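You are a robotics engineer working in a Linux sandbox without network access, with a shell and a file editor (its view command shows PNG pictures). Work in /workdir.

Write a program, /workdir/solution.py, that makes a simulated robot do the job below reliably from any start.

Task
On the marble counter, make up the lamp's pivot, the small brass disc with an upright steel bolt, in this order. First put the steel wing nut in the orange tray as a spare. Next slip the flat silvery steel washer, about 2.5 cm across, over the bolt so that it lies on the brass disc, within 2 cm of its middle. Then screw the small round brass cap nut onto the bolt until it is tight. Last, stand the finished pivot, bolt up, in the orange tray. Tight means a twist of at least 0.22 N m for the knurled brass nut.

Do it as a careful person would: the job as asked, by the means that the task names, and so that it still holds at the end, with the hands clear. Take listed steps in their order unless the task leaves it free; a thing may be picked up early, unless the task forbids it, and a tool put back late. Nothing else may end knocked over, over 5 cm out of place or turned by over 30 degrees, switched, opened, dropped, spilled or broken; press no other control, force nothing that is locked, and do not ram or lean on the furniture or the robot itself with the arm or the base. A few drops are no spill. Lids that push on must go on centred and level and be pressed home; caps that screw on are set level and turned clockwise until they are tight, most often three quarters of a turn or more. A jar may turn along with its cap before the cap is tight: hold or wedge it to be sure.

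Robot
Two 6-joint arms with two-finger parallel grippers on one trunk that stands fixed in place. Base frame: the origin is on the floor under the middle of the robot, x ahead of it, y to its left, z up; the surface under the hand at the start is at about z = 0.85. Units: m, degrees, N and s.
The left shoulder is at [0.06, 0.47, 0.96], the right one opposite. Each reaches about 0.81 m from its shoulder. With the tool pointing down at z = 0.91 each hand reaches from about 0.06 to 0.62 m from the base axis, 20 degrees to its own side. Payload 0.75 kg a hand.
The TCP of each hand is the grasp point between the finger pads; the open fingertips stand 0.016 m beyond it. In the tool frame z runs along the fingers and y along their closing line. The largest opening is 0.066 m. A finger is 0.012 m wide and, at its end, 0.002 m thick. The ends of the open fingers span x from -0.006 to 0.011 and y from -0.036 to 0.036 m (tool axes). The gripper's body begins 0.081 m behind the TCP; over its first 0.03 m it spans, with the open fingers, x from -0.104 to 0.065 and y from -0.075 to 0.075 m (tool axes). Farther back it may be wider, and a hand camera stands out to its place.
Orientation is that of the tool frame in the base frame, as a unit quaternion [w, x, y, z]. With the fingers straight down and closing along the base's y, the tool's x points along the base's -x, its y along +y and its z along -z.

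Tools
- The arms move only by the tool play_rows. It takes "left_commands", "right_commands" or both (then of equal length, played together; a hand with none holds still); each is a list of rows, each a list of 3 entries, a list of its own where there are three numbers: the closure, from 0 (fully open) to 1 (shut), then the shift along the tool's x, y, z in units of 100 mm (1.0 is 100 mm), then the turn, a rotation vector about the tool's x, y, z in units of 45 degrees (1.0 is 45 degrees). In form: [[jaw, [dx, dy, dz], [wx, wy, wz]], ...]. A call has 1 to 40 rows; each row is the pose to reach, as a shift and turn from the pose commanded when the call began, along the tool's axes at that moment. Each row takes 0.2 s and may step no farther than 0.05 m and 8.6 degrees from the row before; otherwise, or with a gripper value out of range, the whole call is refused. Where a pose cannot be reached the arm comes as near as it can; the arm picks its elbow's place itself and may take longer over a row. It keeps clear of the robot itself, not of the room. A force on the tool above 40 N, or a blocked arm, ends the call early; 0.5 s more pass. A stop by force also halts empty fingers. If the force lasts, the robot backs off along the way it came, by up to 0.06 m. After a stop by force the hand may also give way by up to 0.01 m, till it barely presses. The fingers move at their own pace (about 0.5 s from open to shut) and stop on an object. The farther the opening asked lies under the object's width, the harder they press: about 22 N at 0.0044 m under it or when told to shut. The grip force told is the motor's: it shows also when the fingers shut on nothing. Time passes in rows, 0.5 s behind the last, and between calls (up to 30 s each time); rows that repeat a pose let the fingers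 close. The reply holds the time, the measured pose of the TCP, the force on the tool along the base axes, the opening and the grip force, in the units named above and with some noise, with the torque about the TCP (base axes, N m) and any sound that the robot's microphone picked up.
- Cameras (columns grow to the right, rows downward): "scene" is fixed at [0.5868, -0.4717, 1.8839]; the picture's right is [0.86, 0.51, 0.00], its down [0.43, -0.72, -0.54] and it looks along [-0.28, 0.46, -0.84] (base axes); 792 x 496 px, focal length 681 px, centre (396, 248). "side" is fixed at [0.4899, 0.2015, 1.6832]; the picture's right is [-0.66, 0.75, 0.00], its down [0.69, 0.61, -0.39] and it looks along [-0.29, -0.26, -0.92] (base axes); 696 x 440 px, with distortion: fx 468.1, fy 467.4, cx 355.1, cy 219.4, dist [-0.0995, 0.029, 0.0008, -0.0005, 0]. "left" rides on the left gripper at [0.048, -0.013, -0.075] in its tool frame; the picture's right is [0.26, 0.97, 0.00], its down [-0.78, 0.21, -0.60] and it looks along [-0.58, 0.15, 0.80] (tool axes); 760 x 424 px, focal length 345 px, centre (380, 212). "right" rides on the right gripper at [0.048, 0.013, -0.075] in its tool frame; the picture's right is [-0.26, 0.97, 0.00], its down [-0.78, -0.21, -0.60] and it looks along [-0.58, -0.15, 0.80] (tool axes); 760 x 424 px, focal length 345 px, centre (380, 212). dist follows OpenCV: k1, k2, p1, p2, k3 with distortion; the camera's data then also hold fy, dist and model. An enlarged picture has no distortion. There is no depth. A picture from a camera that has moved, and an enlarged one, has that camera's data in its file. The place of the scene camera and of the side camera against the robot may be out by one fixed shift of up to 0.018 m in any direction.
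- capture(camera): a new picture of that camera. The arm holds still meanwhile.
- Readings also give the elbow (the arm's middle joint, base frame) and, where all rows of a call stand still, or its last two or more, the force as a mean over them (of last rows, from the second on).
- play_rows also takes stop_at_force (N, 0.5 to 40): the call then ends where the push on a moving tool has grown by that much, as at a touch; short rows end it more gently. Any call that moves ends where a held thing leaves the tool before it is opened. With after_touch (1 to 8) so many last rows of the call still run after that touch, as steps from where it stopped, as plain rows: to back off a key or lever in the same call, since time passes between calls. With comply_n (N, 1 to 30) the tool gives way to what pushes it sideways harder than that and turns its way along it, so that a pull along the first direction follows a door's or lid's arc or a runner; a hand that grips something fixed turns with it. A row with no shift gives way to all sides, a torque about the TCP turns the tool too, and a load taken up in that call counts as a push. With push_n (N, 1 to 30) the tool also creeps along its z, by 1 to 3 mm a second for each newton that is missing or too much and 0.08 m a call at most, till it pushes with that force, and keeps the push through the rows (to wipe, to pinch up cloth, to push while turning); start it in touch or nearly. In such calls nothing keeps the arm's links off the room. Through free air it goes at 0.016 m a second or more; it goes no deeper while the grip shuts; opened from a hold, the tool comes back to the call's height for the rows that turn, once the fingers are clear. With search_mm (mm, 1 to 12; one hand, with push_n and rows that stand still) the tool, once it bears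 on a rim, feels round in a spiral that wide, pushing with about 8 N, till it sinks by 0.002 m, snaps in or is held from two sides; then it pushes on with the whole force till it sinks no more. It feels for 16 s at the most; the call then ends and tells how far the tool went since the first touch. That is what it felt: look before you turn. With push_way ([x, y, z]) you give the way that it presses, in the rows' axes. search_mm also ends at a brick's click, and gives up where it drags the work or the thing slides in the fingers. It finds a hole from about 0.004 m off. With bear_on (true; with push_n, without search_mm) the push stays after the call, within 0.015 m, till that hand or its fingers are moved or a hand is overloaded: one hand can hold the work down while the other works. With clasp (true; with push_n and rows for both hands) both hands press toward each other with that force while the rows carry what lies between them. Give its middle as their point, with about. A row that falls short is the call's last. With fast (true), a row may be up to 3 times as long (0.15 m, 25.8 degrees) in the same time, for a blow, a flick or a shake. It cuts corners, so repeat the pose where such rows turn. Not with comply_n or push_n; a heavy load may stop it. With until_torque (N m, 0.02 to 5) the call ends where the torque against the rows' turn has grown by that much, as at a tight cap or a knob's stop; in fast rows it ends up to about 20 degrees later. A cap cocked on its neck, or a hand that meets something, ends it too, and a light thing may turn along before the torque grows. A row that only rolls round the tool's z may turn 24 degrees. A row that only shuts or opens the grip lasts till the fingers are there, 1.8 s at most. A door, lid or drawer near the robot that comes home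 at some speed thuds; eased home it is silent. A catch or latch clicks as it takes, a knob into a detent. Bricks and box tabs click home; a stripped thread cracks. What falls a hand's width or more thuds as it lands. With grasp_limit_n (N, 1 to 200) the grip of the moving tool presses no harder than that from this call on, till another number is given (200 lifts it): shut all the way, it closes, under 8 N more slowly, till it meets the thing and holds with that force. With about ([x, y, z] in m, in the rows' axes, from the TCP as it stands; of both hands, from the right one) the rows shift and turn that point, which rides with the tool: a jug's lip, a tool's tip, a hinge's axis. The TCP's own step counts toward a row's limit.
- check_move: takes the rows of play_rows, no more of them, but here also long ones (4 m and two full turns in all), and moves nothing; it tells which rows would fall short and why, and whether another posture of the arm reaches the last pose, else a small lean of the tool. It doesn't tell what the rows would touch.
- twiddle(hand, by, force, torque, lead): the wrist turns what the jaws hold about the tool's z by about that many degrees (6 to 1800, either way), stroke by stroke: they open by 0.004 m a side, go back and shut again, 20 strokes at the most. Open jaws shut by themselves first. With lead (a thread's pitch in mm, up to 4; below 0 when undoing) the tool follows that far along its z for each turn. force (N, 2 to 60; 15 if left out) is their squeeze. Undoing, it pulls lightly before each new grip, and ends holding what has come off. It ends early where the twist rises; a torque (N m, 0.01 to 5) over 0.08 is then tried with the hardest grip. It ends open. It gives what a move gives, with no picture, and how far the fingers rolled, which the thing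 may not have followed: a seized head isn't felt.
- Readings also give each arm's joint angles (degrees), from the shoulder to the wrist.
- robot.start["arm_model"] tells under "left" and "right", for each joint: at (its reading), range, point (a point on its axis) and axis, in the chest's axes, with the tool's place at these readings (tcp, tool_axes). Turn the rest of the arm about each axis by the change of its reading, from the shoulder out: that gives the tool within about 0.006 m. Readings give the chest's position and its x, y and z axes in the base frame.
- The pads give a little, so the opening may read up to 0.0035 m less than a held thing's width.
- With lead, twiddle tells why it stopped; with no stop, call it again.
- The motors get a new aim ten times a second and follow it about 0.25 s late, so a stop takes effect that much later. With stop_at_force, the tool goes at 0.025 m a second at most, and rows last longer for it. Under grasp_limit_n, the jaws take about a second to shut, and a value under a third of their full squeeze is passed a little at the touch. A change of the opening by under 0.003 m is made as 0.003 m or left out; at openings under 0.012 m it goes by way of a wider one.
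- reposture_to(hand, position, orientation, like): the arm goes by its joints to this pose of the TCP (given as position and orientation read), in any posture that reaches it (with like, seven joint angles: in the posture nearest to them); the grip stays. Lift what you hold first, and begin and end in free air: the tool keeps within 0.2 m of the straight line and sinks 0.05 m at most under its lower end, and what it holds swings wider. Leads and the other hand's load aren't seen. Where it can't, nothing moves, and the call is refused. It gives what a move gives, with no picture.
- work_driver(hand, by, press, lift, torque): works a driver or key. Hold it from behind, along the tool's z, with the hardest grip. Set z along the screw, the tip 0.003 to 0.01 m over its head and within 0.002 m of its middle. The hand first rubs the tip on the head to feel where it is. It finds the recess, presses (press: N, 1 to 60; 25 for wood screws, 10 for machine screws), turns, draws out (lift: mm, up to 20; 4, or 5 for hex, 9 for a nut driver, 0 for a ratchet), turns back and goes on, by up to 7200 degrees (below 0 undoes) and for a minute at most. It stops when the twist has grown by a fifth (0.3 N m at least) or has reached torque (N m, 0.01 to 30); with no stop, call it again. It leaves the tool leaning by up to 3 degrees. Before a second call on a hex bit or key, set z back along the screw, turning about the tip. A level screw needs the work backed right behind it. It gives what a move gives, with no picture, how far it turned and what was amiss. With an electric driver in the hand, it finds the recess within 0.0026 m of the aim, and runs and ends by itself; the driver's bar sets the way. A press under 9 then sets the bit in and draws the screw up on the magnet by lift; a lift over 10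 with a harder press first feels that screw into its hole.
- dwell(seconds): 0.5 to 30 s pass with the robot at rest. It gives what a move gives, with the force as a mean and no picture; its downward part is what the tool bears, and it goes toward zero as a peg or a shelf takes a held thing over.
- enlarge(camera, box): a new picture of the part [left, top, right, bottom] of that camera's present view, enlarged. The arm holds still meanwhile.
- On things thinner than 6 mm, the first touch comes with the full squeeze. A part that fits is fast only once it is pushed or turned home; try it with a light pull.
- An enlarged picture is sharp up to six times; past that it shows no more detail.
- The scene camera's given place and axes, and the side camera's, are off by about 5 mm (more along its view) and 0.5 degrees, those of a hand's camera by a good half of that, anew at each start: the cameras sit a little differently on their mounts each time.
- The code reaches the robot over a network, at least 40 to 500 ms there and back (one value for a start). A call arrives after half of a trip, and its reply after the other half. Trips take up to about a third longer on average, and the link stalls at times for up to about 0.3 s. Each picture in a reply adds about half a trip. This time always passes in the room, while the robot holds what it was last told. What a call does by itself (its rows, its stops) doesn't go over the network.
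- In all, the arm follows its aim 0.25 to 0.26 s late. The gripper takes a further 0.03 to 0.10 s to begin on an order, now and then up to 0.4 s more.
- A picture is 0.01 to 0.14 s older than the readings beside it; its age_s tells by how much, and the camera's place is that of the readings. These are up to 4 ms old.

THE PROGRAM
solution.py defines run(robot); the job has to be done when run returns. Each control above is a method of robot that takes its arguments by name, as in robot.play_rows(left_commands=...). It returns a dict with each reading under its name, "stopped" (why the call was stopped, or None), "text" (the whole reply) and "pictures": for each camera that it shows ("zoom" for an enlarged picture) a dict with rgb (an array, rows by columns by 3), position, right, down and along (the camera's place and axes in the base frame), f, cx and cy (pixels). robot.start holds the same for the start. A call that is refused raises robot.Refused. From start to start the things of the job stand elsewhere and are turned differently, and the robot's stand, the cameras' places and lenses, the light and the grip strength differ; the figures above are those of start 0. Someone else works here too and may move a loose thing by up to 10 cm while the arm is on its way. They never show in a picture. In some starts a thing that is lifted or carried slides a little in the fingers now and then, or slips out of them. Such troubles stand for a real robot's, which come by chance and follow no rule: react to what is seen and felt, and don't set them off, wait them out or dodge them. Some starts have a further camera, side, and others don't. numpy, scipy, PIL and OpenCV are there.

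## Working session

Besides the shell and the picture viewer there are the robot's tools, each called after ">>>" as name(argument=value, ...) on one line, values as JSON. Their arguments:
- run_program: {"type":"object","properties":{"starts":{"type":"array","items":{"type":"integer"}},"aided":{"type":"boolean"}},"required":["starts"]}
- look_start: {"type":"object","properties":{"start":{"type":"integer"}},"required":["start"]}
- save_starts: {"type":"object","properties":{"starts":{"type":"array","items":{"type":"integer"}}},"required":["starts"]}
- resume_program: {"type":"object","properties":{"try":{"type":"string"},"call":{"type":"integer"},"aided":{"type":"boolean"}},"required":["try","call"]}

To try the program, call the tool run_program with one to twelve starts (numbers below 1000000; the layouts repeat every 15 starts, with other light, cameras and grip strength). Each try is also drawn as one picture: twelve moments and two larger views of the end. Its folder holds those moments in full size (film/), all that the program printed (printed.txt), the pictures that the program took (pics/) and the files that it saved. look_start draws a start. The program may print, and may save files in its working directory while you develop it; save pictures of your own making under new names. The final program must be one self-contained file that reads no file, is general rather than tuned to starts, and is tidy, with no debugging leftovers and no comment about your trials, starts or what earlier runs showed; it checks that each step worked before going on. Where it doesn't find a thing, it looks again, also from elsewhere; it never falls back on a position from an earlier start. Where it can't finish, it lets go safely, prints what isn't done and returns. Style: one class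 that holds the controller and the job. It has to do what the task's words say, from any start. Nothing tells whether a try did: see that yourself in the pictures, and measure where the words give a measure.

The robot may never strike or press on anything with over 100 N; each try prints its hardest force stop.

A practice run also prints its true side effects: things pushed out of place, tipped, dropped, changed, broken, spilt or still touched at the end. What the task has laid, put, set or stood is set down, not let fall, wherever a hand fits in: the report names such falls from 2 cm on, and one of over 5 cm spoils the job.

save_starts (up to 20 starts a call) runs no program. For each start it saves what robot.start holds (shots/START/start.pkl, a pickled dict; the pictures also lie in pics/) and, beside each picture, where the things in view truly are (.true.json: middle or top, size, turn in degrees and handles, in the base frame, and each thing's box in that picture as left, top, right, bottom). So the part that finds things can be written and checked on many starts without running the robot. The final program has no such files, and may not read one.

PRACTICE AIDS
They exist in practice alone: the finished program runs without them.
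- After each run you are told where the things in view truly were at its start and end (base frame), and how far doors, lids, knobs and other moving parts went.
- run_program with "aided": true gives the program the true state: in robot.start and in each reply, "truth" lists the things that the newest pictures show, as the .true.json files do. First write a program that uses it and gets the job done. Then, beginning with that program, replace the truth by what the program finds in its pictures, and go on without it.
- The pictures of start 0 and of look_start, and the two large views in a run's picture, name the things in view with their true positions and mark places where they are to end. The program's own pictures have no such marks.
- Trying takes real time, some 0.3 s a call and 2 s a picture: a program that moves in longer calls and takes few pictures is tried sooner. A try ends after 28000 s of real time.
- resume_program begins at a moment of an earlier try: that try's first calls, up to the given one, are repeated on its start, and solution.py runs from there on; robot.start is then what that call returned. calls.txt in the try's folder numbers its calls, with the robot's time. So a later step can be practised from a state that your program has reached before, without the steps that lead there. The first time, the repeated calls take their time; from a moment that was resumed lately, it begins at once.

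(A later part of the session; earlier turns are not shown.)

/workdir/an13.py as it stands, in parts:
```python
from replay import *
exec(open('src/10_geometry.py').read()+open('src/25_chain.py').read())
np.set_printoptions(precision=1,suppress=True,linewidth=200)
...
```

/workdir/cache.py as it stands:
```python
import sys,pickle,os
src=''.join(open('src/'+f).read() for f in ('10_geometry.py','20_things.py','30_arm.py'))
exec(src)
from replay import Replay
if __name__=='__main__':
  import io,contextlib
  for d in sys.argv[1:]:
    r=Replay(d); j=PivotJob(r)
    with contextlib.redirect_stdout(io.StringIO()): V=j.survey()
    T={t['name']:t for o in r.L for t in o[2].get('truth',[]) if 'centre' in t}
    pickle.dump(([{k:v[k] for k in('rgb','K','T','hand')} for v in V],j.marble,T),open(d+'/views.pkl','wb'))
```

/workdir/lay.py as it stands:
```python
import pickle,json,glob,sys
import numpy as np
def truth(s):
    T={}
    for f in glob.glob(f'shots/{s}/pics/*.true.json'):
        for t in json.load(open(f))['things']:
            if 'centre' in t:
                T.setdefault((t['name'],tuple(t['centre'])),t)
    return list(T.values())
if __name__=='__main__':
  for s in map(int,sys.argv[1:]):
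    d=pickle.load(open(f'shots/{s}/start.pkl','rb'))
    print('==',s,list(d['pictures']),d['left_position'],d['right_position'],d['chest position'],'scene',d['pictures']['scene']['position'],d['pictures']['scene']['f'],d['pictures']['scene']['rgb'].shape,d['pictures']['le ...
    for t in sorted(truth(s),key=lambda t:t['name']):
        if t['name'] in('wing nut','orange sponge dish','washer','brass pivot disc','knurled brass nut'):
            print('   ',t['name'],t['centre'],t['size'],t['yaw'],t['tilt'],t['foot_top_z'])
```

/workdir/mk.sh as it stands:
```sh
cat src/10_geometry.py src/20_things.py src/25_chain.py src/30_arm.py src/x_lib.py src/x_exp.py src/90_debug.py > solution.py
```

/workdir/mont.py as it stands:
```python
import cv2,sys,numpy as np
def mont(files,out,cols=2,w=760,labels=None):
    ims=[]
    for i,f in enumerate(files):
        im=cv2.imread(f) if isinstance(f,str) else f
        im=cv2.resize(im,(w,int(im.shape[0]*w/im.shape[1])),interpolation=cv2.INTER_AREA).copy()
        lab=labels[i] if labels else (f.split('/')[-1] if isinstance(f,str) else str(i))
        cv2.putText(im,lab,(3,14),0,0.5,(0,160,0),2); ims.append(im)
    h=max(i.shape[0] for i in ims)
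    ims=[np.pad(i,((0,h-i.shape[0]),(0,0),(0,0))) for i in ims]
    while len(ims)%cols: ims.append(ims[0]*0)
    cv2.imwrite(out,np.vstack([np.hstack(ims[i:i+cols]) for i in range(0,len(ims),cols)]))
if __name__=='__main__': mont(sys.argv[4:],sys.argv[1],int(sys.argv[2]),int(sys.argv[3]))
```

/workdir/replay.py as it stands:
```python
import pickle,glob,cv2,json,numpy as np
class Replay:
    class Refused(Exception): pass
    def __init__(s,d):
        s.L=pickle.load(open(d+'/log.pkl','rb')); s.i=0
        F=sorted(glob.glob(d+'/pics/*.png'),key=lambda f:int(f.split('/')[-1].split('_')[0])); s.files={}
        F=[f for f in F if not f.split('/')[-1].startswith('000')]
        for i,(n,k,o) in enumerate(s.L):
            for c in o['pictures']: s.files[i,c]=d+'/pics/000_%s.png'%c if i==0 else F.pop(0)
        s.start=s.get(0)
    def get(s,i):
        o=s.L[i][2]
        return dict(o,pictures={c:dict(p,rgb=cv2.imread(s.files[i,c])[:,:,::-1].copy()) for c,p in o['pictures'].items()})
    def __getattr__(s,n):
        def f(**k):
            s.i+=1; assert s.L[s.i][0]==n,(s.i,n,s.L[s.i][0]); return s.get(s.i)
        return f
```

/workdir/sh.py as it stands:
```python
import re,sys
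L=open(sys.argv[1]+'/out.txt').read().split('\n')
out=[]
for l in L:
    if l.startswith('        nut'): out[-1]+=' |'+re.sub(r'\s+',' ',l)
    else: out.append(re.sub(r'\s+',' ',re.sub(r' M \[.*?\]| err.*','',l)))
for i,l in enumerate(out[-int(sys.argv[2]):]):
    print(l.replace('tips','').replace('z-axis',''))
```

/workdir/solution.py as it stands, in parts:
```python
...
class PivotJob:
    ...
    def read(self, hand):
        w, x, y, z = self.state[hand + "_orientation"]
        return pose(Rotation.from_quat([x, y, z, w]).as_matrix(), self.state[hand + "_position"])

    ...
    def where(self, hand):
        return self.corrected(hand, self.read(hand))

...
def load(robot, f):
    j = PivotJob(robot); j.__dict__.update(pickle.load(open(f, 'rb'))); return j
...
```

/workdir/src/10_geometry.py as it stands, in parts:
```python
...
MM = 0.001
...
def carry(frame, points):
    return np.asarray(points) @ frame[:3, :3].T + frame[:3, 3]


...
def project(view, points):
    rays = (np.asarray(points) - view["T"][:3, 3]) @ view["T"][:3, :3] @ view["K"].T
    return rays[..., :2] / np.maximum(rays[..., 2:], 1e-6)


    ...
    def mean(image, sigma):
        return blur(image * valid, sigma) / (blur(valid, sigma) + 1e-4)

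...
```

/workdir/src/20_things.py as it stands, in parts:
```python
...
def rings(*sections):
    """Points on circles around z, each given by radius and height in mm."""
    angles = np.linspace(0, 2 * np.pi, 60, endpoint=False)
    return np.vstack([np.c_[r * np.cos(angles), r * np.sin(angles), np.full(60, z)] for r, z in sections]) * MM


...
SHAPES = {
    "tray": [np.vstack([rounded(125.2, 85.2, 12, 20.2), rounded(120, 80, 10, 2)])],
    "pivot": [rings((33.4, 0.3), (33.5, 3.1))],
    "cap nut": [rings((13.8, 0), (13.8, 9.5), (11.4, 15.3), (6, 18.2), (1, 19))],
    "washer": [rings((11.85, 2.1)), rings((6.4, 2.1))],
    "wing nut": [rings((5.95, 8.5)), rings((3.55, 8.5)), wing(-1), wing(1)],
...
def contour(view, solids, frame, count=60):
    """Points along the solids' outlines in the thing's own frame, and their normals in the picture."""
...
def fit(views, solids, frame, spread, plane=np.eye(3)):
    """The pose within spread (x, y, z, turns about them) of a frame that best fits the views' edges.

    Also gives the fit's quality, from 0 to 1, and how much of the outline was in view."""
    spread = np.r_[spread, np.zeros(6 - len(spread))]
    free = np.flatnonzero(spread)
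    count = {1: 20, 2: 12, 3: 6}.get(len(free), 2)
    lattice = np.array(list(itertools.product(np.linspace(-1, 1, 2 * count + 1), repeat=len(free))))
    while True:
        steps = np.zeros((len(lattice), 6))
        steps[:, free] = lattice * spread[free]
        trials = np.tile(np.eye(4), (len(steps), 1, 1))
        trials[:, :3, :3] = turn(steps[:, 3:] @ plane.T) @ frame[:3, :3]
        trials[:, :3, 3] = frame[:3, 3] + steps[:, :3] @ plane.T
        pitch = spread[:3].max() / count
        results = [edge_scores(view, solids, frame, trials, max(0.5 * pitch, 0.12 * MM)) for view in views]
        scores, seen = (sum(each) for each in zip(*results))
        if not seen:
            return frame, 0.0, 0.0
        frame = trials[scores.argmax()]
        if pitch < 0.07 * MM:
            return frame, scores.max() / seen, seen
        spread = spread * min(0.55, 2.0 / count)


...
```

```bash
cd /workdir && sed -n '/^def run(robot)/,/^import pickle/p' runs/010_start3/solution.py | head -36; python3 sh.py runs/010_start3 400 | cut -c1-250 | head -34
```

```text
def run(robot):
    j = load(robot, '/workdir/st7.pkl'); h = 'left'; j.jaw[h] = 1 - .045 / OPENING; j.things['pivot'][:2, 3] = [.398, .188]
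    for stroke, pushes in enumerate([(.012, .004, .004, .004), (.02, .004, .004)]):
        R = pointing(0)
        P = j.things['pivot'][:3, 3]
        j.glide(h, tips_at(P + [0, 0, .095], R))
        see(j, h, 'pivot', .006); st(j, h, 'above')
        descend(j, h, None, R, [.068, .056], 'pivot'); see(j, h, 'pivot'); descend(j, h, None, R, [.046], 'pivot')
        j.set_opening(h, 0); st(j, h, 'closed'); tr(j)
        c = carry(np.linalg.inv(j.where(h)), j.things['pivot'][:3, 3] + [0, 0, .06])
        rot = lambda a: pose(position=c) @ pose(turn([0, 0, a])) @ pose(position=-c)
        for p in pushes:
            j.nudge(h, [0, 0, -p]); st(j, h, 'push'); tr(j)
            A = j.aim[h]
            j.play(h, [A @ rot(a) for a in (3, 6, 9, 12, 12)]); st(j, h, 'turn'); tr(j); mean_twist(j, h, 3)
        j.nudge(h, [0, 0, sum(pushes) - .004]); j.set_opening(h, .045); j.glide(h, shifted(j.where(h), [0, 0, .08]))


import pickle, time as _time, traceback
def run(robot):
    import io, contextlib
    buf = io.StringIO(); t0 = _time.time()
    with contextlib.redirect_stdout(buf):
        try: _run(robot)
        except Exception: print(traceback.format_exc())
    open('out.txt', 'w').write(buf.getvalue() + 'real time %.0f\n' % (_time.time() - t0))
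    pickle.dump(_LOG, open('log.pkl', 'wb'))
 see pivot True [-0.03 0.61] 0.71 0.87
4 above  [399.5 186.9 98.3]  [ 0.7 -0.3] lag [-1.8 1.6 -3.5] F [13.6, -13.0, 1.3] w 0.0451 0.0 j6 40.4
10 z68  [398.1 189.4 67.9]  [-0.2 0.3] lag [ -1.7 0.5 -15.7] F [-12.8, 10.0, -2.8] w 0.0451 0.0 j6 39.9
13 z56  [398.3 188.1 56.2]  [ 0.2 -0.1] lag [ -3.7 2.3 -19.8] F [3.0, -1.5, 7.2] w 0.0451 0.0 j6 39.9
 see pivot True [1.25 0.21] 0.73 1.0
22 z46  [399.7 189.1 45.4]  [-0.2 0.3] lag [ -2.1 1.3 -16.3] F [-12.4, 10.9, -2.1] w 0.0451 0.1 j6 39.9
23 closed  [399.8 188.7 45.6]  [-0.3 0.1] lag [ -2.2 1.7 -16.5] F [-11.4, 8.4, -0.5] w 0.0266 24.7 j6 39.9 | nut [0.4, 0.187, 0.909] [0.899, 0.918] 0 173.0 pivot [0.4, 0.187, 0.88] 0 111.0 rel 62.0 twist -0.036
24 push  [403.3 185.7 45.1]  [ 0.7 -0.7] lag [ -5.5 4.5 -28. ] F [-0.1, 0.8, 14.8] w 0.0266 25.3 j6 39.8 | nut [0.403, 0.184, 0.909] [0.899, 0.918] 0 173.0 pivot [0.403, 0.184, 0.88] 0 110.0 rel 63.0 twist -0.031
25 turn  [403.9 185.1 45. ]  [ 0.9 -0.9] lag [ -6.1 4.9 -27.9] F [0.8, -0.9, 15.4] w 0.0266 25.3 j6 28.8 | nut [0.404, 0.184, 0.909] [0.899, 0.918] 0 163.0 pivot [0.404, 0.184, 0.88] 0 100.0 rel 63.0 twist 0.163
 mean twist [0.03 0.04 0.07] lag deg 0.61
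29 push  [404.7 184.7 44.1]  [ 0.9 -0.9] lag [ -6.8 5.3 -31. ] F [2.7, -1.8, 18.5] w 0.0266 25.1 j6 28.3 | nut [0.404, 0.183, 0.908] [0.899, 0.918] 0 162.0 pivot [0.404, 0.183, 0.88] 0 99.0 rel 63.0 twist 0.067
30 turn  [404.2 184.7 39.9]  [ 0.8 -0.9] lag [ -6.4 5.2 -26.8] F [-3.4, 1.4, 9.8] w 0.0255 25.3 j6 16.6 | nut [0.404, 0.184, 0.909] [0.899, 0.918] 0 161.0 pivot [0.404, 0.184, 0.88] 0 98.0 rel 63.0 twist 0.100
 mean twist [0.07 0.07 0.09] lag deg 0.46
34 push  [404.4 184.6 39.5]  [ 0.8 -0.9] lag [ -6.6 5.4 -30.4] F [2.9, -1.2, 20.5] w 0.0255 24.9 j6 16.2 | nut [0.404, 0.184, 0.908] [0.899, 0.918] 0 160.0 pivot [0.404, 0.184, 0.88] 0 98.0 rel 62.0 twist 0.057
35 turn  [405.3 183.8 39.5]  [ 0.9 -1.2] lag [ -7.6 5.9 -30.4] F [2.7, -2.8, 17.0] w 0.0255 25.2 j6 4.8 | nut [0.405, 0.183, 0.908] [0.899, 0.918] 0 149.0 pivot [0.405, 0.183, 0.88] 0 92.0 rel 57.0 twist 0.141
 mean twist [0.12 0.11 0.07] lag deg 0.54
39 push  [405.6 183.5 39.3]  [ 1. -1.1] lag [ -7.8 6.2 -34.2] F [1.8, -1.7, 22.7] w 0.0255 25.0 j6 4.3 | nut [0.406, 0.183, 0.908] [0.899, 0.918] 0 149.0 pivot [0.406, 0.183, 0.88] 0 91.0 rel 58.0 twist 0.047
40 turn  [407.1 182.9 39. ]  [ 1.5 -1.6] lag [ -9.2 6.6 -33.8] F [1.8, -0.1, 19.5] w 0.0252 25.0 j6 -6.9 | nut [0.407, 0.183, 0.908] [0.899, 0.918] 0 140.0 pivot [0.407, 0.183, 0.88] 0 82.0 rel 58.0 twist 0.242
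 mean twist [0.18 0.11 0.11] lag deg 0.58
 see pivot True [-0.04 2.15] 0.73 0.88
50 above  [401. 186.4 101.3]  [ 0.7 -0.6] lag [-1.4 2.3 -6.4] F [7.3, -6.1, -0.8] w 0.0451 0.1 j6 40.5
54 z68  [399.6 191.4 67.7]  [ 0.3 -0.1] lag [ -3.5 2.6 -19.1] F [-4.0, 1.5, 2.2] w 0.0451 0.0 j6 39.5
60 z56  [399.2 191.7 54.6]  [-0.2 0.2] lag [ -4. 0.3 -16.6] F [-8.3, 6.7, -0.4] w 0.0451 0.1 j6 39.4
 see pivot True [0.96 0.08] 0.75 0.98
69 z46  [400.2 191.1 46. ]  [-0.4 0.3] lag [ -2.2 2.5 -16.2] F [-11.0, 6.9, -0.8] w 0.0451 0.1 j6 39.6
70 closed  [400.5 191. 46.1]  [-0.2 0. ] lag [ -2.4 2.5 -16.3] F [-5.7, 3.6, 2.8] w 0.0263 25.6 j6 39.4 | nut [0.401, 0.189, 0.909] [0.899, 0.918] 0 139.0 pivot [0.401, 0.189, 0.88] 0 82.0 rel 57.0 twist 0.030
71 push  [404.6 189.2 39.9]  [ 0.7 -0.9] lag [ -6.3 4. -30.2] F [1.7, -1.6, 19.6] w 0.0255 25.3 j6 39.2 | nut [0.404, 0.188, 0.908] [0.899, 0.918] 0 137.0 pivot [0.404, 0.188, 0.88] 0 80.0 rel 57.0 twist 0.035
72 turn  [406.2 188.1 39.5]  [ 1.1 -1.5] lag [ -7.7 4.8 -29.7] F [1.1, -0.7, 16.8] w 0.0244 25.4 j6 27.8 | nut [0.405, 0.187, 0.908] [0.899, 0.918] 0 126.0 pivot [0.405, 0.187, 0.88] 0 69.0 rel 57.0 twist 0.140
 mean twist [0.13 0.08 0.12] lag deg 0.65
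76 push  [406.4 187.8 39.1]  [ 1.2 -1.5] lag [ -7.9 5.1 -33.3] F [6.2, -4.4, 24.4] w 0.0244 24.2 j6 27.4 | nut [0.405, 0.186, 0.908] [0.899, 0.918] 0 126.0 pivot [0.405, 0.186, 0.88] 0 68.0 rel 58.0 twist 0.093
77 turn  [407.4 186.8 39. ]  [ 1.6 -1.7] lag [ -8.8 6. -33.3] F [0.2, 1.0, 16.3] w 0.0244 25.3 j6 16.5 | nut [0.406, 0.186, 0.908] [0.899, 0.918] 0 115.0 pivot [0.406, 0.186, 0.88] 0 60.0 rel 55.0 twist 0.207
 mean twist [0.17 0.15 0.14] lag deg 0.83
81 push  [407.5 186.7 38.6]  [ 1.8 -1.7] lag [ -8.8 6.1 -36.9] F [1.9, -1.0, 24.0] w 0.0244 25.0 j6 15.8 | nut [0.406, 0.186, 0.908] [0.899, 0.918] 0 114.0 pivot [0.406, 0.186, 0.88] 0 59.0 rel 55.0 twist 0.100
82 turn  [408.6 186. 38.5]  [ 2.1 -2. ] lag [ -9.9 6.6 -36.8] F [3.7, -1.6, 22.8] w 0.0244 25.8 j6 4.4 | nut [0.408, 0.186, 0.908] [0.899, 0.918] 0 103.0 pivot [0.408, 0.186, 0.88] 0 48.0 rel 55.0 twist 0.290
```

```bash
cd /workdir && cat an8.py | head -40; ls runs/007_start3/pics | tr '\n' ' '; echo; ls runs/009_start3/pics | tr '\n' ' '; sed -n '/^def run(robot)/,/^import pickle/p' runs/009_start3/solution.py | head -24
```

```text
from cache import *
import glob
from mont import mont
np.set_printoptions(precision=2,suppress=True,linewidth=200)
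N={'tray':'orange sponge dish','pivot':'brass pivot disc','cap nut':'knurled brass nut','washer':'washer','wing nut':'wing nut','bolt end':'brass pivot disc'}
def overlay(v,solids,F,size=200):
    p,_=contour(v,solids,F,40); uv=project(v,carry(F,p)); c=(uv.max(0)+uv.min(0))/2; r=(uv.max(0)-uv.min(0)).max()*0.65; k=size/2/r
    im=cv2.warpAffine(v['rgb'][:,:,::-1],np.array([[k,0,size/2-k*c[0]],[0,k,size/2-k*c[1]]]),(size,size),flags=cv2.INTER_CUBIC)
    for u in (uv-c)*k+size/2: cv2.circle(im,(int(round(u[0])),int(round(u[1]))),1,(255,0,0),-1)
    return im
if __name__=='__main__':
  ims=[];ALL={}
  for d in sorted(glob.glob('runs/006*')):
    V,M,T=pickle.load(open(d+'/views.pkl','rb')); Z=V[5:]; off=np.zeros(3)
    for n,t in N.items():
        t=T[t]; F0=pose(turn([0,0,t['yaw']]),np.r_[t['centre'][:2],0])
        F,s,seen=fit(Z,SHAPES[n],F0 if n!='bolt end' else Fp,[.008,.008,0,0,0,4 if n in('tray','wing nut') else 0])
        if n=='pivot': Fp=F
        print(d[-7:],n,(F-F0)[:2,3]*1000,round(s,2),round(seen,1),end=' | ')
        vs=[v for v in Z if edge_scores(v,SHAPES[n],F,F[None],0)[1]>0.5]
        ALL.setdefault(n,[]).append(([{k:v[k] for k in('rgb','K','T')} for v in vs],F))
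        v=max(Z,key=lambda v:edge_scores(v,SHAPES[n],F,F[None],0)[0][0]); ims.append(overlay(v,SHAPES[n],F))
    print()
  mont(ims,'v/a.jpg',6,200); pickle.dump(ALL,open('v/all.pkl','wb'))
000_left.json 000_left.png 000_right.json 000_right.png 000_scene.json 000_scene.png 000_side.json 000_side.png 002_zoom.json 002_zoom.png 003_right.json 003_right.png 004_zoom.json 004_zoom.png 005_zoom.json 005_zoom.png 008_zoom.json 008_zoom.png 009_left.json 009_left.png 010_zoom.json 010_zoom.png 011_zoom.json 011_zoom.png 013_zoom.json 013_zoom.png 014_left.json 014_left.png 015_zoom.json 015_zoom.png 016_zoom.json 016_zoom.png 019_zoom.json 019_zoom.png 020_left.json 020_left.png 021_zoom.json 021_zoom.png 022_zoom.json 022_zoom.png 024_zoom.json 024_zoom.png 025_right.json 025_right.png 026_zoom.json 026_zoom.png 027_zoom.json 027_zoom.png 032_left.json 032_left.png 033_zoom.json 033_zoom.png 037_left.json 037_left.png 038_zoom.json 038_zoom.png 049_left.json 049_left.png 050_zoom.json 050_zoom.png 058_left.json 058_left.png 059_zoom.json 059_zoom.png 060_zoom.json 060_zoom.png 064_left.json 064_left.png 065_zoom.json 065_zoom.png 070_left.json 070_left.png 071_zoom.json 071_zoom.png 073_left.json 073_left.png 074_zoom.json 074_zoom.png 079_left.json 079_left.png 080_zoom.json 080_zoom.png 085_left.json 085_left.png 086_zoom.json 086_zoom.png 092_zoom.json 092_zoom.png 105_zoom.json 105_zoom.png 109_left.json 109_left.png 110_zoom.json 110_zoom.png 112_zoom.json 112_zoom.png 115_left.json 115_left.png 116_zoom.json 116_zoom.png 120_left.json 120_left.png 121_zoom.json 121_zoom.png 133_left.json 133_left.png 134_zoom.json 134_zoom.png 135_zoom.json 135_zoom.png 138_left.json 138_left.png 139_zoom.json 139_zoom.png 144_left.json 144_left.png 145_zoom.json 145_zoom.png 152_left.json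 152_left.png 159_zoom.json 159_zoom.png 168_zoom.json 168_zoom.png 185_zoom.json 185_zoom.png 187_left.json 187_left.png 192_zoom.json 192_zoom.png 
403_left.json 403_left.png 404_zoom.json 404_zoom.png 418_left.json 418_left.png 419_zoom.json 419_zoom.png 451_left.json 451_left.png 452_zoom.json 452_zoom.png 466_left.json 466_left.png 467_zoom.json 467_zoom.png 499_left.json 499_left.png 500_zoom.json 500_zoom.png 508_left.json 508_left.png 509_zoom.json 509_zoom.png 533_zoom.json 533_zoom.png 535_left.json 535_left.png 540_zoom.json 540_zoom.png def run(robot):
    j = load(robot, '/workdir/st7.pkl'); h = 'left'; j.jaw[h] = 1 - .045 / OPENING; j.things['pivot'][:2, 3] = [.404, .1815]
    for stroke in range(5):
        R = pointing(110)
        P = j.things['pivot'][:3, 3]
        z = j.tips(h)[2]
        for yaw in (-90, 10, 110): j.glide(h, tips_at(P + [0, 0, .095], pointing(yaw)))
        see(j, h, 'pivot', .006); st(j, h, 'above')
        descend(j, h, None, R, [.068, .06], 'pivot'); see(j, h, 'pivot'); descend(j, h, None, R, [.056], 'pivot')
        j.set_opening(h, 0); st(j, h, 'closed'); tr(j)
        c = carry(np.linalg.inv(j.where(h)), j.things['pivot'][:3, 3] + [0, 0, .06])
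        j.nudge(h, [0, 0, -.008]); st(j, h, 'push'); tr(j)
        rot = lambda a: pose(position=c) @ pose(turn([0, 0, a])) @ pose(position=-c)
        y0 = truth(j, 'pivot')['yaw']
        for i in range(14):
            A = j.aim[h]
            j.play(h, [A @ rot(a) for a in (7, 14, 20, 20, 20, 20)]); st(j, h, 'turn'); tr(j)
            if abs((truth(j, 'pivot')['yaw'] - y0 + 180) % 360 - 180) > 20: break
        else:
            j.nudge(h, [0, 0, .008]); j.set_opening(h, .045); j.glide(h, shifted(j.where(h), [0, 0, .04])); continue
        for k in range(3):
            j.nudge(h, [0, 0, -.004]); st(j, h, 'push'); tr(j)
            for i in range(2):
                A = j.aim[h]
```

```bash
cd /workdir && P=runs/007_start3/pics; Q=runs/009_start3/pics; python3 mont.py v/a.jpg 3 500 $P/080_zoom.png $P/110_zoom.png $P/121_zoom.png $P/139_zoom.png $P/145_zoom.png $P/152_left.png $Q/404_zoom.png $Q/419_zoom.png $Q/418_left.png
```

```text
(no output)
```

View /workdir/v/a.jpg

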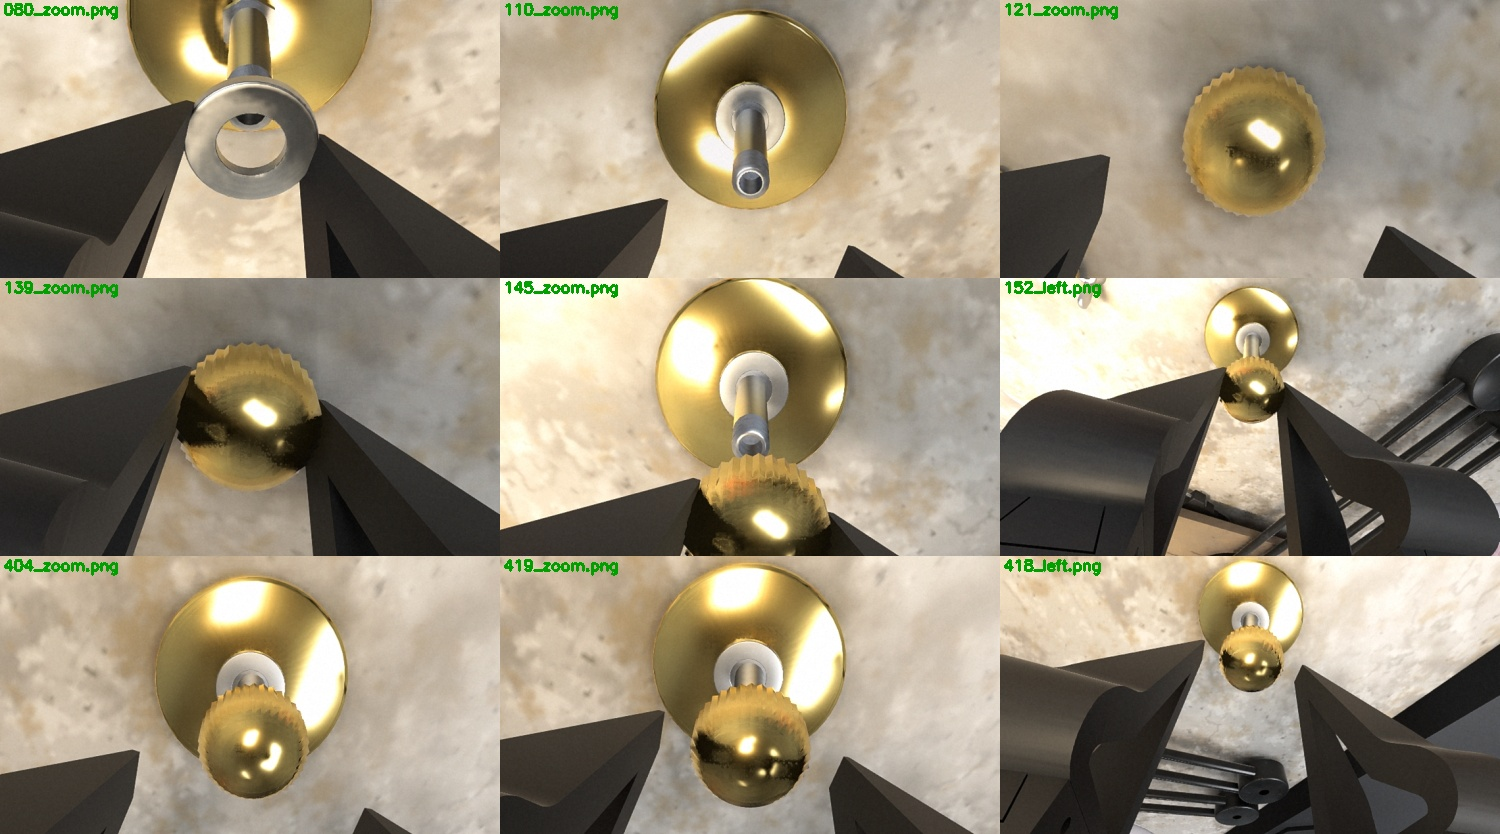

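```bash
cd /workdir && cat > an14.py <<'EOF'
from replay import *
import io,contextlib
out=[]
for d in ('runs/007_start3',):
    src=open(d+'/solution.py').read().split('\nimport pickle, time')[0]
    G={'_LOG':[0],'truth':lambda *a:None,'pickle':pickle}; exec(src,G)
    see=G['see']
    def see2(j,h,name,slack=.003):
        c=see(j,h,name,slack); out.append((name,{k:c[k] for k in('rgb','K','T')},j.things[name].copy(),j.where(h))); return c
    G['see']=see2
    with contextlib.redirect_stdout(io.StringIO()):
        try: G['run'](Replay(d))
        except Exception as e: print(e,file=__import__('sys').stderr)
pickle.dump(out,open('v/see7.pkl','wb')); print([o[0] for o in out])
EOF
time python3 an14.py
cat > an15.py <<'EOF'
import pickle
src=open('src/10_geometry.py').read()+open('src/20_things.py').read()
exec(src.replace('0.12 * MM','GRAIN'))
from mont import mont
np.set_printoptions(precision=2,suppress=True,linewidth=200)
def overlay(v,solids,F,size=350):
    p,_=contour(v,solids,F,60); uv=project(v,carry(F,p)); c=(uv.max(0)+uv.min(0))/2; r=(uv.max(0)-uv.min(0)).max()*0.65; k=size/2/r
    im=cv2.warpAffine(v['rgb'][:,:,::-1],np.array([[k,0,size/2-k*c[0]],[0,k,size/2-k*c[1]]]),(size,size),flags=cv2.INTER_CUBIC)
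    for u in (uv-c)*k+size/2: cv2.circle(im,(int(round(u[0])),int(round(u[1]))),1,(255,0,0),-1)
    return im
O=[o for o in pickle.load(open('v/see7.pkl','rb')) if o[0]=='cap nut']
ims=[]
for GRAIN in (.00012,.0004,.0007):
    for n,v,F,W in O:
        G,q,s=fit([v],SHAPES[n],O[0][2],[.002,.002]); G3,q3,_=fit([v],SHAPES[n],O[0][2],[.003,.003,.003])
        print(GRAIN,G[:3,3]*1000,round(q,2),G3[:3,3]*1000,round(q3,2),carry(np.linalg.inv(W),G[:3,3])*1000)
        if GRAIN>.0005: ims.append(overlay(v,SHAPES[n],G))
mont(ims,'v/a.jpg',4,350)
EOF
python3 an15.py
```

```text
['washer', 'washer', 'washer', 'washer', 'washer', 'pivot', 'pivot', 'cap nut', 'cap nut', 'cap nut', 'cap nut', 'pivot']
0.00012 [327.66 201.03   0.  ] 0.59 [326.41 200.64   3.83] 0.61 [ 2.58 -1.77 99.85]
0.00012 [327.02 201.06   0.  ] 0.58 [326.19 200.53   3.5 ] 0.66 [ 3.28  2.09 56.4 ]
0.00012 [327.63 201.78   0.  ] 0.55 [326.24 200.36   2.61] 0.65 [ 1.44  0.01 18.84]
0.00012 [327.85 201.44   0.  ] 0.58 [326.69 199.92   2.5 ] 0.62 [ 1.    0.44 18.91]
0.0004 [326.85 200.72   0.  ] 0.77 [326.52 200.36   2.44] 0.78 [ 3.43 -1.65 99.86]
0.0004 [326.91 200.78   0.  ] 0.78 [326.02 200.31   2.89] 0.8 [ 3.51  1.9  56.41]
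0.0004 [327.27 201.81   0.  ] 0.7 [325.85 199.92   3.28] 0.75 [ 1.74  0.21 18.84]
0.0004 [327.55 200.08   0.  ] 0.72 [326.41 199.47   2.72] 0.75 [ 1.94 -0.59 18.92]
0.0007 [327.8  201.94   0.  ] 0.86 [328.74 202.92  -4.33] 0.86 [ 2.01 -1.04 99.86]
0.0007 [328.05 201.56   0.  ] 0.86 [328.41 201.81  -1.17] 0.86 [ 2.14  2.02 56.41]
0.0007 [327.05 201.81   0.  ] 0.77 [326.24 200.53   2.67] 0.79 [ 1.93  0.32 18.84]
0.0007 [327.52 200.97   0.  ] 0.8 [327.13 200.64   1.  ] 0.79 [ 1.52  0.2  18.91]
real	0m20.050s
user	0m21.153s
sys	0m0.612s
```

View /workdir/v/a.jpg

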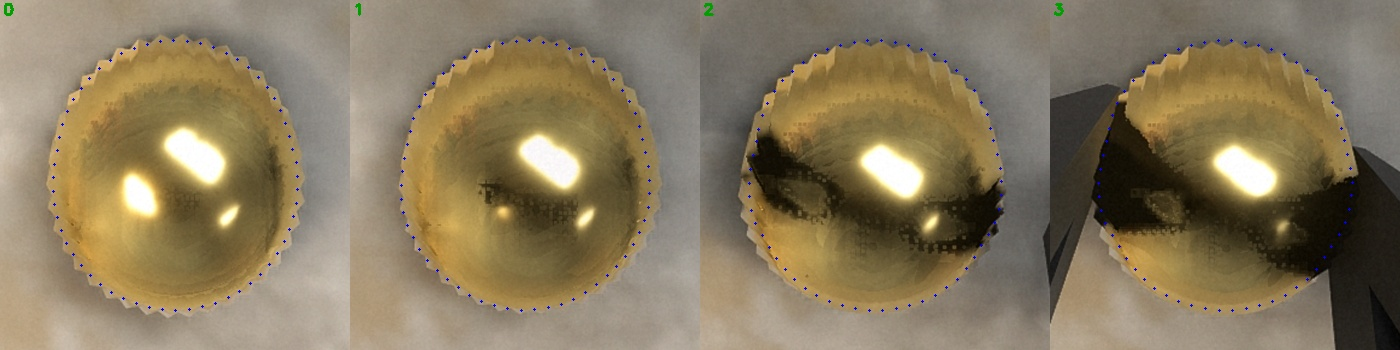

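```bash
cd /workdir && cat >> an15.py <<'EOF'
print()
ims=[]
for GRAIN in (.00012,.00025,.0004):
  for r in (14.1,14.4,14.7):
   for h,dome in ((9.5,(11.4,15.3)),(8.5,(11.4,15.3)),(9,(11.0,15.3))):
    S=[rings((r, 0), (r, h), dome, (6, 18.2), (1, 19))]
    R=[fit([v],S,O[0][2],[.002,.002]) for n,v,F,W in O]; R3=[fit([v],S,O[0][2],[.003,.003,.003]) for n,v,F,W in O]
    P=np.array([x[0][:2,3] for x in R])*1000
    print(GRAIN,r,h,dome,P.mean(0),P.std(0),'q',np.array([x[1] for x in R]),'z',np.array([x[0][2,3] for x in R3])*1000)
EOF
python3 an15.py | tail -27
```

```text
0.00012 14.1 9.5 (11.4, 15.3) [327.43 201.4 ] [0.33 0.12] q [0.61 0.61 0.61 0.59] z [1.44 1.33 0.72 1.06]
0.00012 14.1 8.5 (11.4, 15.3) [327.65 201.47] [0.25 0.21] q [0.59 0.6  0.58 0.58] z [1.83 2.   1.17 1.28]
0.00012 14.1 9 (11.0, 15.3) [327.23 201.15] [0.18 0.18] q [0.59 0.62 0.58 0.59] z [1.67 0.94 1.5  2.78]
0.00012 14.4 9.5 (11.4, 15.3) [327.54 201.6 ] [0.18 0.13] q [0.57 0.62 0.6  0.63] z [-2.22 -2.39  0.67  0.22]
0.00012 14.4 8.5 (11.4, 15.3) [327.57 201.49] [0.18 0.18] q [0.61 0.63 0.64 0.62] z [-0.89  0.56 -0.11  0.56]
0.00012 14.4 9 (11.0, 15.3) [327.69 201.67] [0.34 0.15] q [0.6  0.61 0.59 0.6 ] z [-1.17 -1.61 -1.33  1.39]
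0.00012 14.7 9.5 (11.4, 15.3) [327.82 201.49] [0.21 0.25] q [0.48 0.51 0.59 0.58] z [-4.33 -3.33 -3.33  0.11]
0.00012 14.7 8.5 (11.4, 15.3) [327.75 201.66] [0.18 0.28] q [0.52 0.57 0.61 0.64] z [-4.28 -3.33 -1.5  -0.56]
0.00012 14.7 9 (11.0, 15.3) [328.   201.66] [0.23 0.34] q [0.51 0.54 0.61 0.54] z [-4.33 -3.83 -2.61 -2.33]
0.00025 14.1 9.5 (11.4, 15.3) [327.37 201.22] [0.32 0.14] q [0.72 0.74 0.66 0.68] z [ 0.83 -0.    0.94  2.39]
0.00025 14.1 8.5 (11.4, 15.3) [327.5  201.38] [0.42 0.29] q [0.72 0.73 0.63 0.67] z [0.5  2.17 1.78 1.89]
0.00025 14.1 9 (11.0, 15.3) [327.25 200.96] [0.26 0.33] q [0.72 0.74 0.68 0.63] z [-0.39  1.11  1.72  3.17]
0.00025 14.4 9.5 (11.4, 15.3) [327.34 201.38] [0.3  0.06] q [0.7  0.72 0.66 0.68] z [-2.22 -2.33 -1.67  0.94]
0.00025 14.4 8.5 (11.4, 15.3) [327.42 201.36] [0.22 0.21] q [0.71 0.73 0.69 0.7 ] z [-2.83 -1.11  0.17  1.44]
0.00025 14.4 9 (11.0, 15.3) [327.5  201.51] [0.38 0.17] q [0.7  0.73 0.65 0.67] z [-2.   -1.33 -1.06  2.56]
0.00025 14.7 9.5 (11.4, 15.3) [327.85 201.26] [0.13 0.38] q [0.6  0.65 0.65 0.64] z [-4.33 -3.83 -3.33 -0.  ]
0.00025 14.7 8.5 (11.4, 15.3) [327.71 201.48] [0.21 0.32] q [0.63 0.68 0.68 0.71] z [-4.33 -3.33 -1.44  0.5 ]
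0.00025 14.7 9 (11.0, 15.3) [327.93 201.37] [0.09 0.43] q [0.62 0.66 0.65 0.65] z [-4.33 -3.67 -2.56 -2.11]
0.0004 14.1 9.5 (11.4, 15.3) [327.2  201.11] [0.38 0.17] q [0.78 0.8  0.75 0.74] z [-1.28  0.67  1.28 -0.17]
0.0004 14.1 8.5 (11.4, 15.3) [327.46 201.29] [0.38 0.41] q [0.78 0.78 0.72 0.76] z [0.17 2.   2.61 0.28]
0.0004 14.1 9 (11.0, 15.3) [327.3  201.15] [0.34 0.21] q [0.78 0.79 0.73 0.73] z [-0.67  1.5   2.06  0.67]
0.0004 14.4 9.5 (11.4, 15.3) [327.33 201.3 ] [0.59 0.04] q [0.76 0.79 0.76 0.71] z [-4.17 -1.89 -0.39 -1.22]
0.0004 14.4 8.5 (11.4, 15.3) [327.54 201.51] [0.59 0.28] q [0.77 0.79 0.73 0.7 ] z [-3.06 -0.61  1.17 -0.72]
0.0004 14.4 9 (11.0, 15.3) [327.39 201.34] [0.62 0.05] q [0.76 0.79 0.76 0.7 ] z [-3.78 -0.94  0.11  0.22]
0.0004 14.7 9.5 (11.4, 15.3) [327.62 201.44] [0.49 0.28] q [0.7  0.72 0.75 0.69] z [-4.33 -4.22 -2.39 -1.39]
0.0004 14.7 8.5 (11.4, 15.3) [327.37 201.44] [0.26 0.2 ] q [0.73 0.76 0.74 0.73] z [-4.33 -2.94 -0.61  0.44]
0.0004 14.7 9 (11.0, 15.3) [327.53 201.56] [0.59 0.11] q [0.71 0.74 0.75 0.72] z [-4.28 -3.39 -1.78 -0.61]
```

```bash
cd /workdir && python3 - <<'EOF'
import pickle,numpy as np
np.set_printoptions(precision=1,suppress=True,linewidth=200)
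L=pickle.load(open('runs/015_start3/log.pkl','rb'))
for i,(n,k,o) in enumerate(L):
    if n=='play_rows' and (44<i<70 or 88<i<101): print(i,np.array(o['left_position'])*1000,o['left_wrist_force'],'R',np.array(o['right_position'])*1000,o['right_wrist_force'],o['right_width'],o['right_grip_force'])
from lay import truth
for s in range(15):
    print(s,[(t['centre'],t['size'],t['yaw'],t['foot_top_z'][1]) for t in truth(s) if t['name']=='lamp arm'][:2])
EOF
ls runs/015_start3/pics/*.png | tr '\n' ' ' | sed 's#runs/015_start3/pics/##g'
```

```text
47 [397.1 183.8 954.7] [-3.7, 1.7, 1.1] R [370.4 147.6 884.8] [-12.8, -24.1, 0.5] 0.0659 0.0
51 [397.1 183.8 954.5] [-2.7, 0.9, 0.0] R [376.8 157.1 896.6] [-13.5, -26.3, 0.4] 0.0659 0.1
52 [397.3 183.6 954.7] [-2.8, 1.2, 0.6] R [377.4 160.2 898. ] [-13.5, -28.1, -0.3] 0.0659 0.1
56 [397.3 183.6 954.5] [-2.6, 0.7, -0.3] R [373.9 154.4 882.9] [13.9, 25.4, -3.0] 0.0659 0.0
57 [397.3 183.6 954.4] [-2.5, 0.4, 0.2] R [372.7 154.3 897.6] [5.8, 9.4, -7.1] 0.0659 0.0
58 [397.3 183.6 954.3] [-3.4, 1.5, 1.0] R [372.5 154.4 907. ] [13.9, 27.9, -3.9] 0.0659 0.0
59 [397.3 183.6 954.2] [-2.7, 1.3, 0.7] R [372.9 154.7 909.6] [14.4, 29.6, -2.2] 0.0659 0.1
60 [397.3 183.6 954.2] [-3.1, 2.0, -0.3] R [373.4 153.4 908.3] [14.4, 29.6, -3.7] 0.0659 0.0
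69 [397.5 183.8 954. ] [-1.8, 0.4, 1.2] R [373.4 152.9 909.5] [4.6, 10.2, 0.6] 0.064 25.0
89 [397.5 183.1 954.9] [-7.6, 3.3, -0.3] R [374.8 151.5 911.2] [1.2, -0.1, -4.0] 0.0659 0.0
90 [397.9 183.4 954.9] [-6.9, 3.2, -0.3] R [376.7 159.6 923.6] [-11.5, -26.7, -1.2] 0.0659 0.1
91 [397.9 183.4 954.9] [-6.1, 2.2, 0.6] R [377.3 160.7 899.9] [-11.5, -27.1, 0.6] 0.0659 0.0
92 [398.  183.3 954.8] [-6.0, 2.4, 0.0] R [371.9 150.1 869.1] [12.7, 25.9, -1.7] 0.0659 0.1
93 [398.  183.3 954.7] [-5.6, 2.7, 0.8] R [369.6 146.5 869. ] [12.1, 23.5, -6.7] 0.0659 0.0
94 [398.  183.3 954.7] [-5.1, 1.8, 0.2] R [367.6 145.4 871.5] [9.1, 18.9, -6.2] 0.0659 0.0
95 [398.  183.2 954.6] [-4.9, 1.4, 0.2] R [365.9 146.2 878.3] [10.5, 24.8, -4.2] 0.0659 0.0
96 [398.  183.2 954.5] [-4.0, 1.8, -0.2] R [346.3  98.5 937.8] [9.7, 23.2, -2.8] 0.0659 0.2
97 [398.  183.2 954.4] [-4.3, 1.7, 0.5] R [344.7  94.8 936.3] [10.6, 22.2, -1.9] 0.0659 0.1
98 [398.  183.1 954.4] [-3.3, 2.9, 0.3] R [344.   93.2 934.7] [11.1, 21.4, -2.7] 0.0659 0.1
0 [([0.533, 0.338, 0.882], [0.426, 0.08, 0.024], -172.0, 0.914), ([0.523, 0.418, 0.882], [0.426, 0.08, 0.024], -166.0, 0.914)]
1 [([0.483, 0.338, 0.882], [0.426, 0.08, 0.024], -172.0, 0.914), ([0.473, 0.418, 0.882], [0.426, 0.08, 0.024], -166.0, 0.914)]
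2 [([0.533, 0.288, 0.882], [0.426, 0.08, 0.024], -172.0, 0.914), ([0.523, 0.368, 0.882], [0.426, 0.08, 0.024], -166.0, 0.914)]
3 [([0.483, 0.338, 0.882], [0.426, 0.08, 0.024], -172.0, 0.914), ([0.473, 0.418, 0.882], [0.426, 0.08, 0.024], -166.0, 0.914)]
4 [([0.483, 0.388, 0.882], [0.426, 0.08, 0.024], -172.0, 0.914), ([0.473, 0.468, 0.882], [0.426, 0.08, 0.024], -166.0, 0.914)]
5 [([0.483, 0.338, 0.882], [0.426, 0.08, 0.024], -172.0, 0.914), ([0.473, 0.418, 0.882], [0.426, 0.08, 0.024], -166.0, 0.914)]
6 [([0.483, 0.338, 0.882], [0.426, 0.08, 0.024], -172.0, 0.914), ([0.473, 0.418, 0.882], [0.426, 0.08, 0.024], -166.0, 0.914)]
7 [([0.483, 0.388, 0.882], [0.426, 0.08, 0.024], -172.0, 0.914), ([0.473, 0.468, 0.882], [0.426, 0.08, 0.024], -166.0, 0.914)]
8 [([0.483, 0.338, 0.882], [0.426, 0.08, 0.024], -172.0, 0.914), ([0.473, 0.418, 0.882], [0.426, 0.08, 0.024], -166.0, 0.914)]
9 [([0.483, 0.338, 0.882], [0.426, 0.08, 0.024], -172.0, 0.914), ([0.473, 0.418, 0.882], [0.426, 0.08, 0.024], -166.0, 0.914)]
10 [([0.533, 0.288, 0.882], [0.426, 0.08, 0.024], -172.0, 0.914), ([0.523, 0.368, 0.882], [0.426, 0.08, 0.024], -166.0, 0.914)]
11 [([0.483, 0.338, 0.882], [0.426, 0.08, 0.024], -172.0, 0.914), ([0.473, 0.418, 0.882], [0.426, 0.08, 0.024], -166.0, 0.914)]
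12 [([0.483, 0.338, 0.882], [0.426, 0.08, 0.024], -172.0, 0.914), ([0.473, 0.418, 0.882], [0.426, 0.08, 0.024], -166.0, 0.914)]
13 [([0.483, 0.388, 0.882], [0.426, 0.08, 0.024], -172.0, 0.914), ([0.473, 0.468, 0.882], [0.426, 0.08, 0.024], -166.0, 0.914)]
14 [([0.483, 0.338, 0.882], [0.426, 0.08, 0.024], -172.0, 0.914), ([0.473, 0.418, 0.882], [0.426, 0.08, 0.024], -166.0, 0.914)]
637_left.png 638_zoom.png 646_left.png 647_zoom.png 653_left.png 654_zoom.png 657_left.png 658_zoom.png 662_left.png 663_zoom.png 666_right.png 669_right.png 674_right.png 675_zoom.png 680_right.png 681_zoom.png 684_right.png 685_zoom.png 689_right.png 690_zoom.png 697_right.png 698_zoom.png 700_left.png 701_zoom.png 702_zoom.png 703_zoom.png 706_left.png 707_zoom.png 709_right.png 720_left.png 721_zoom.png 724_right.png 736_left.png 737_zoom.png 
```

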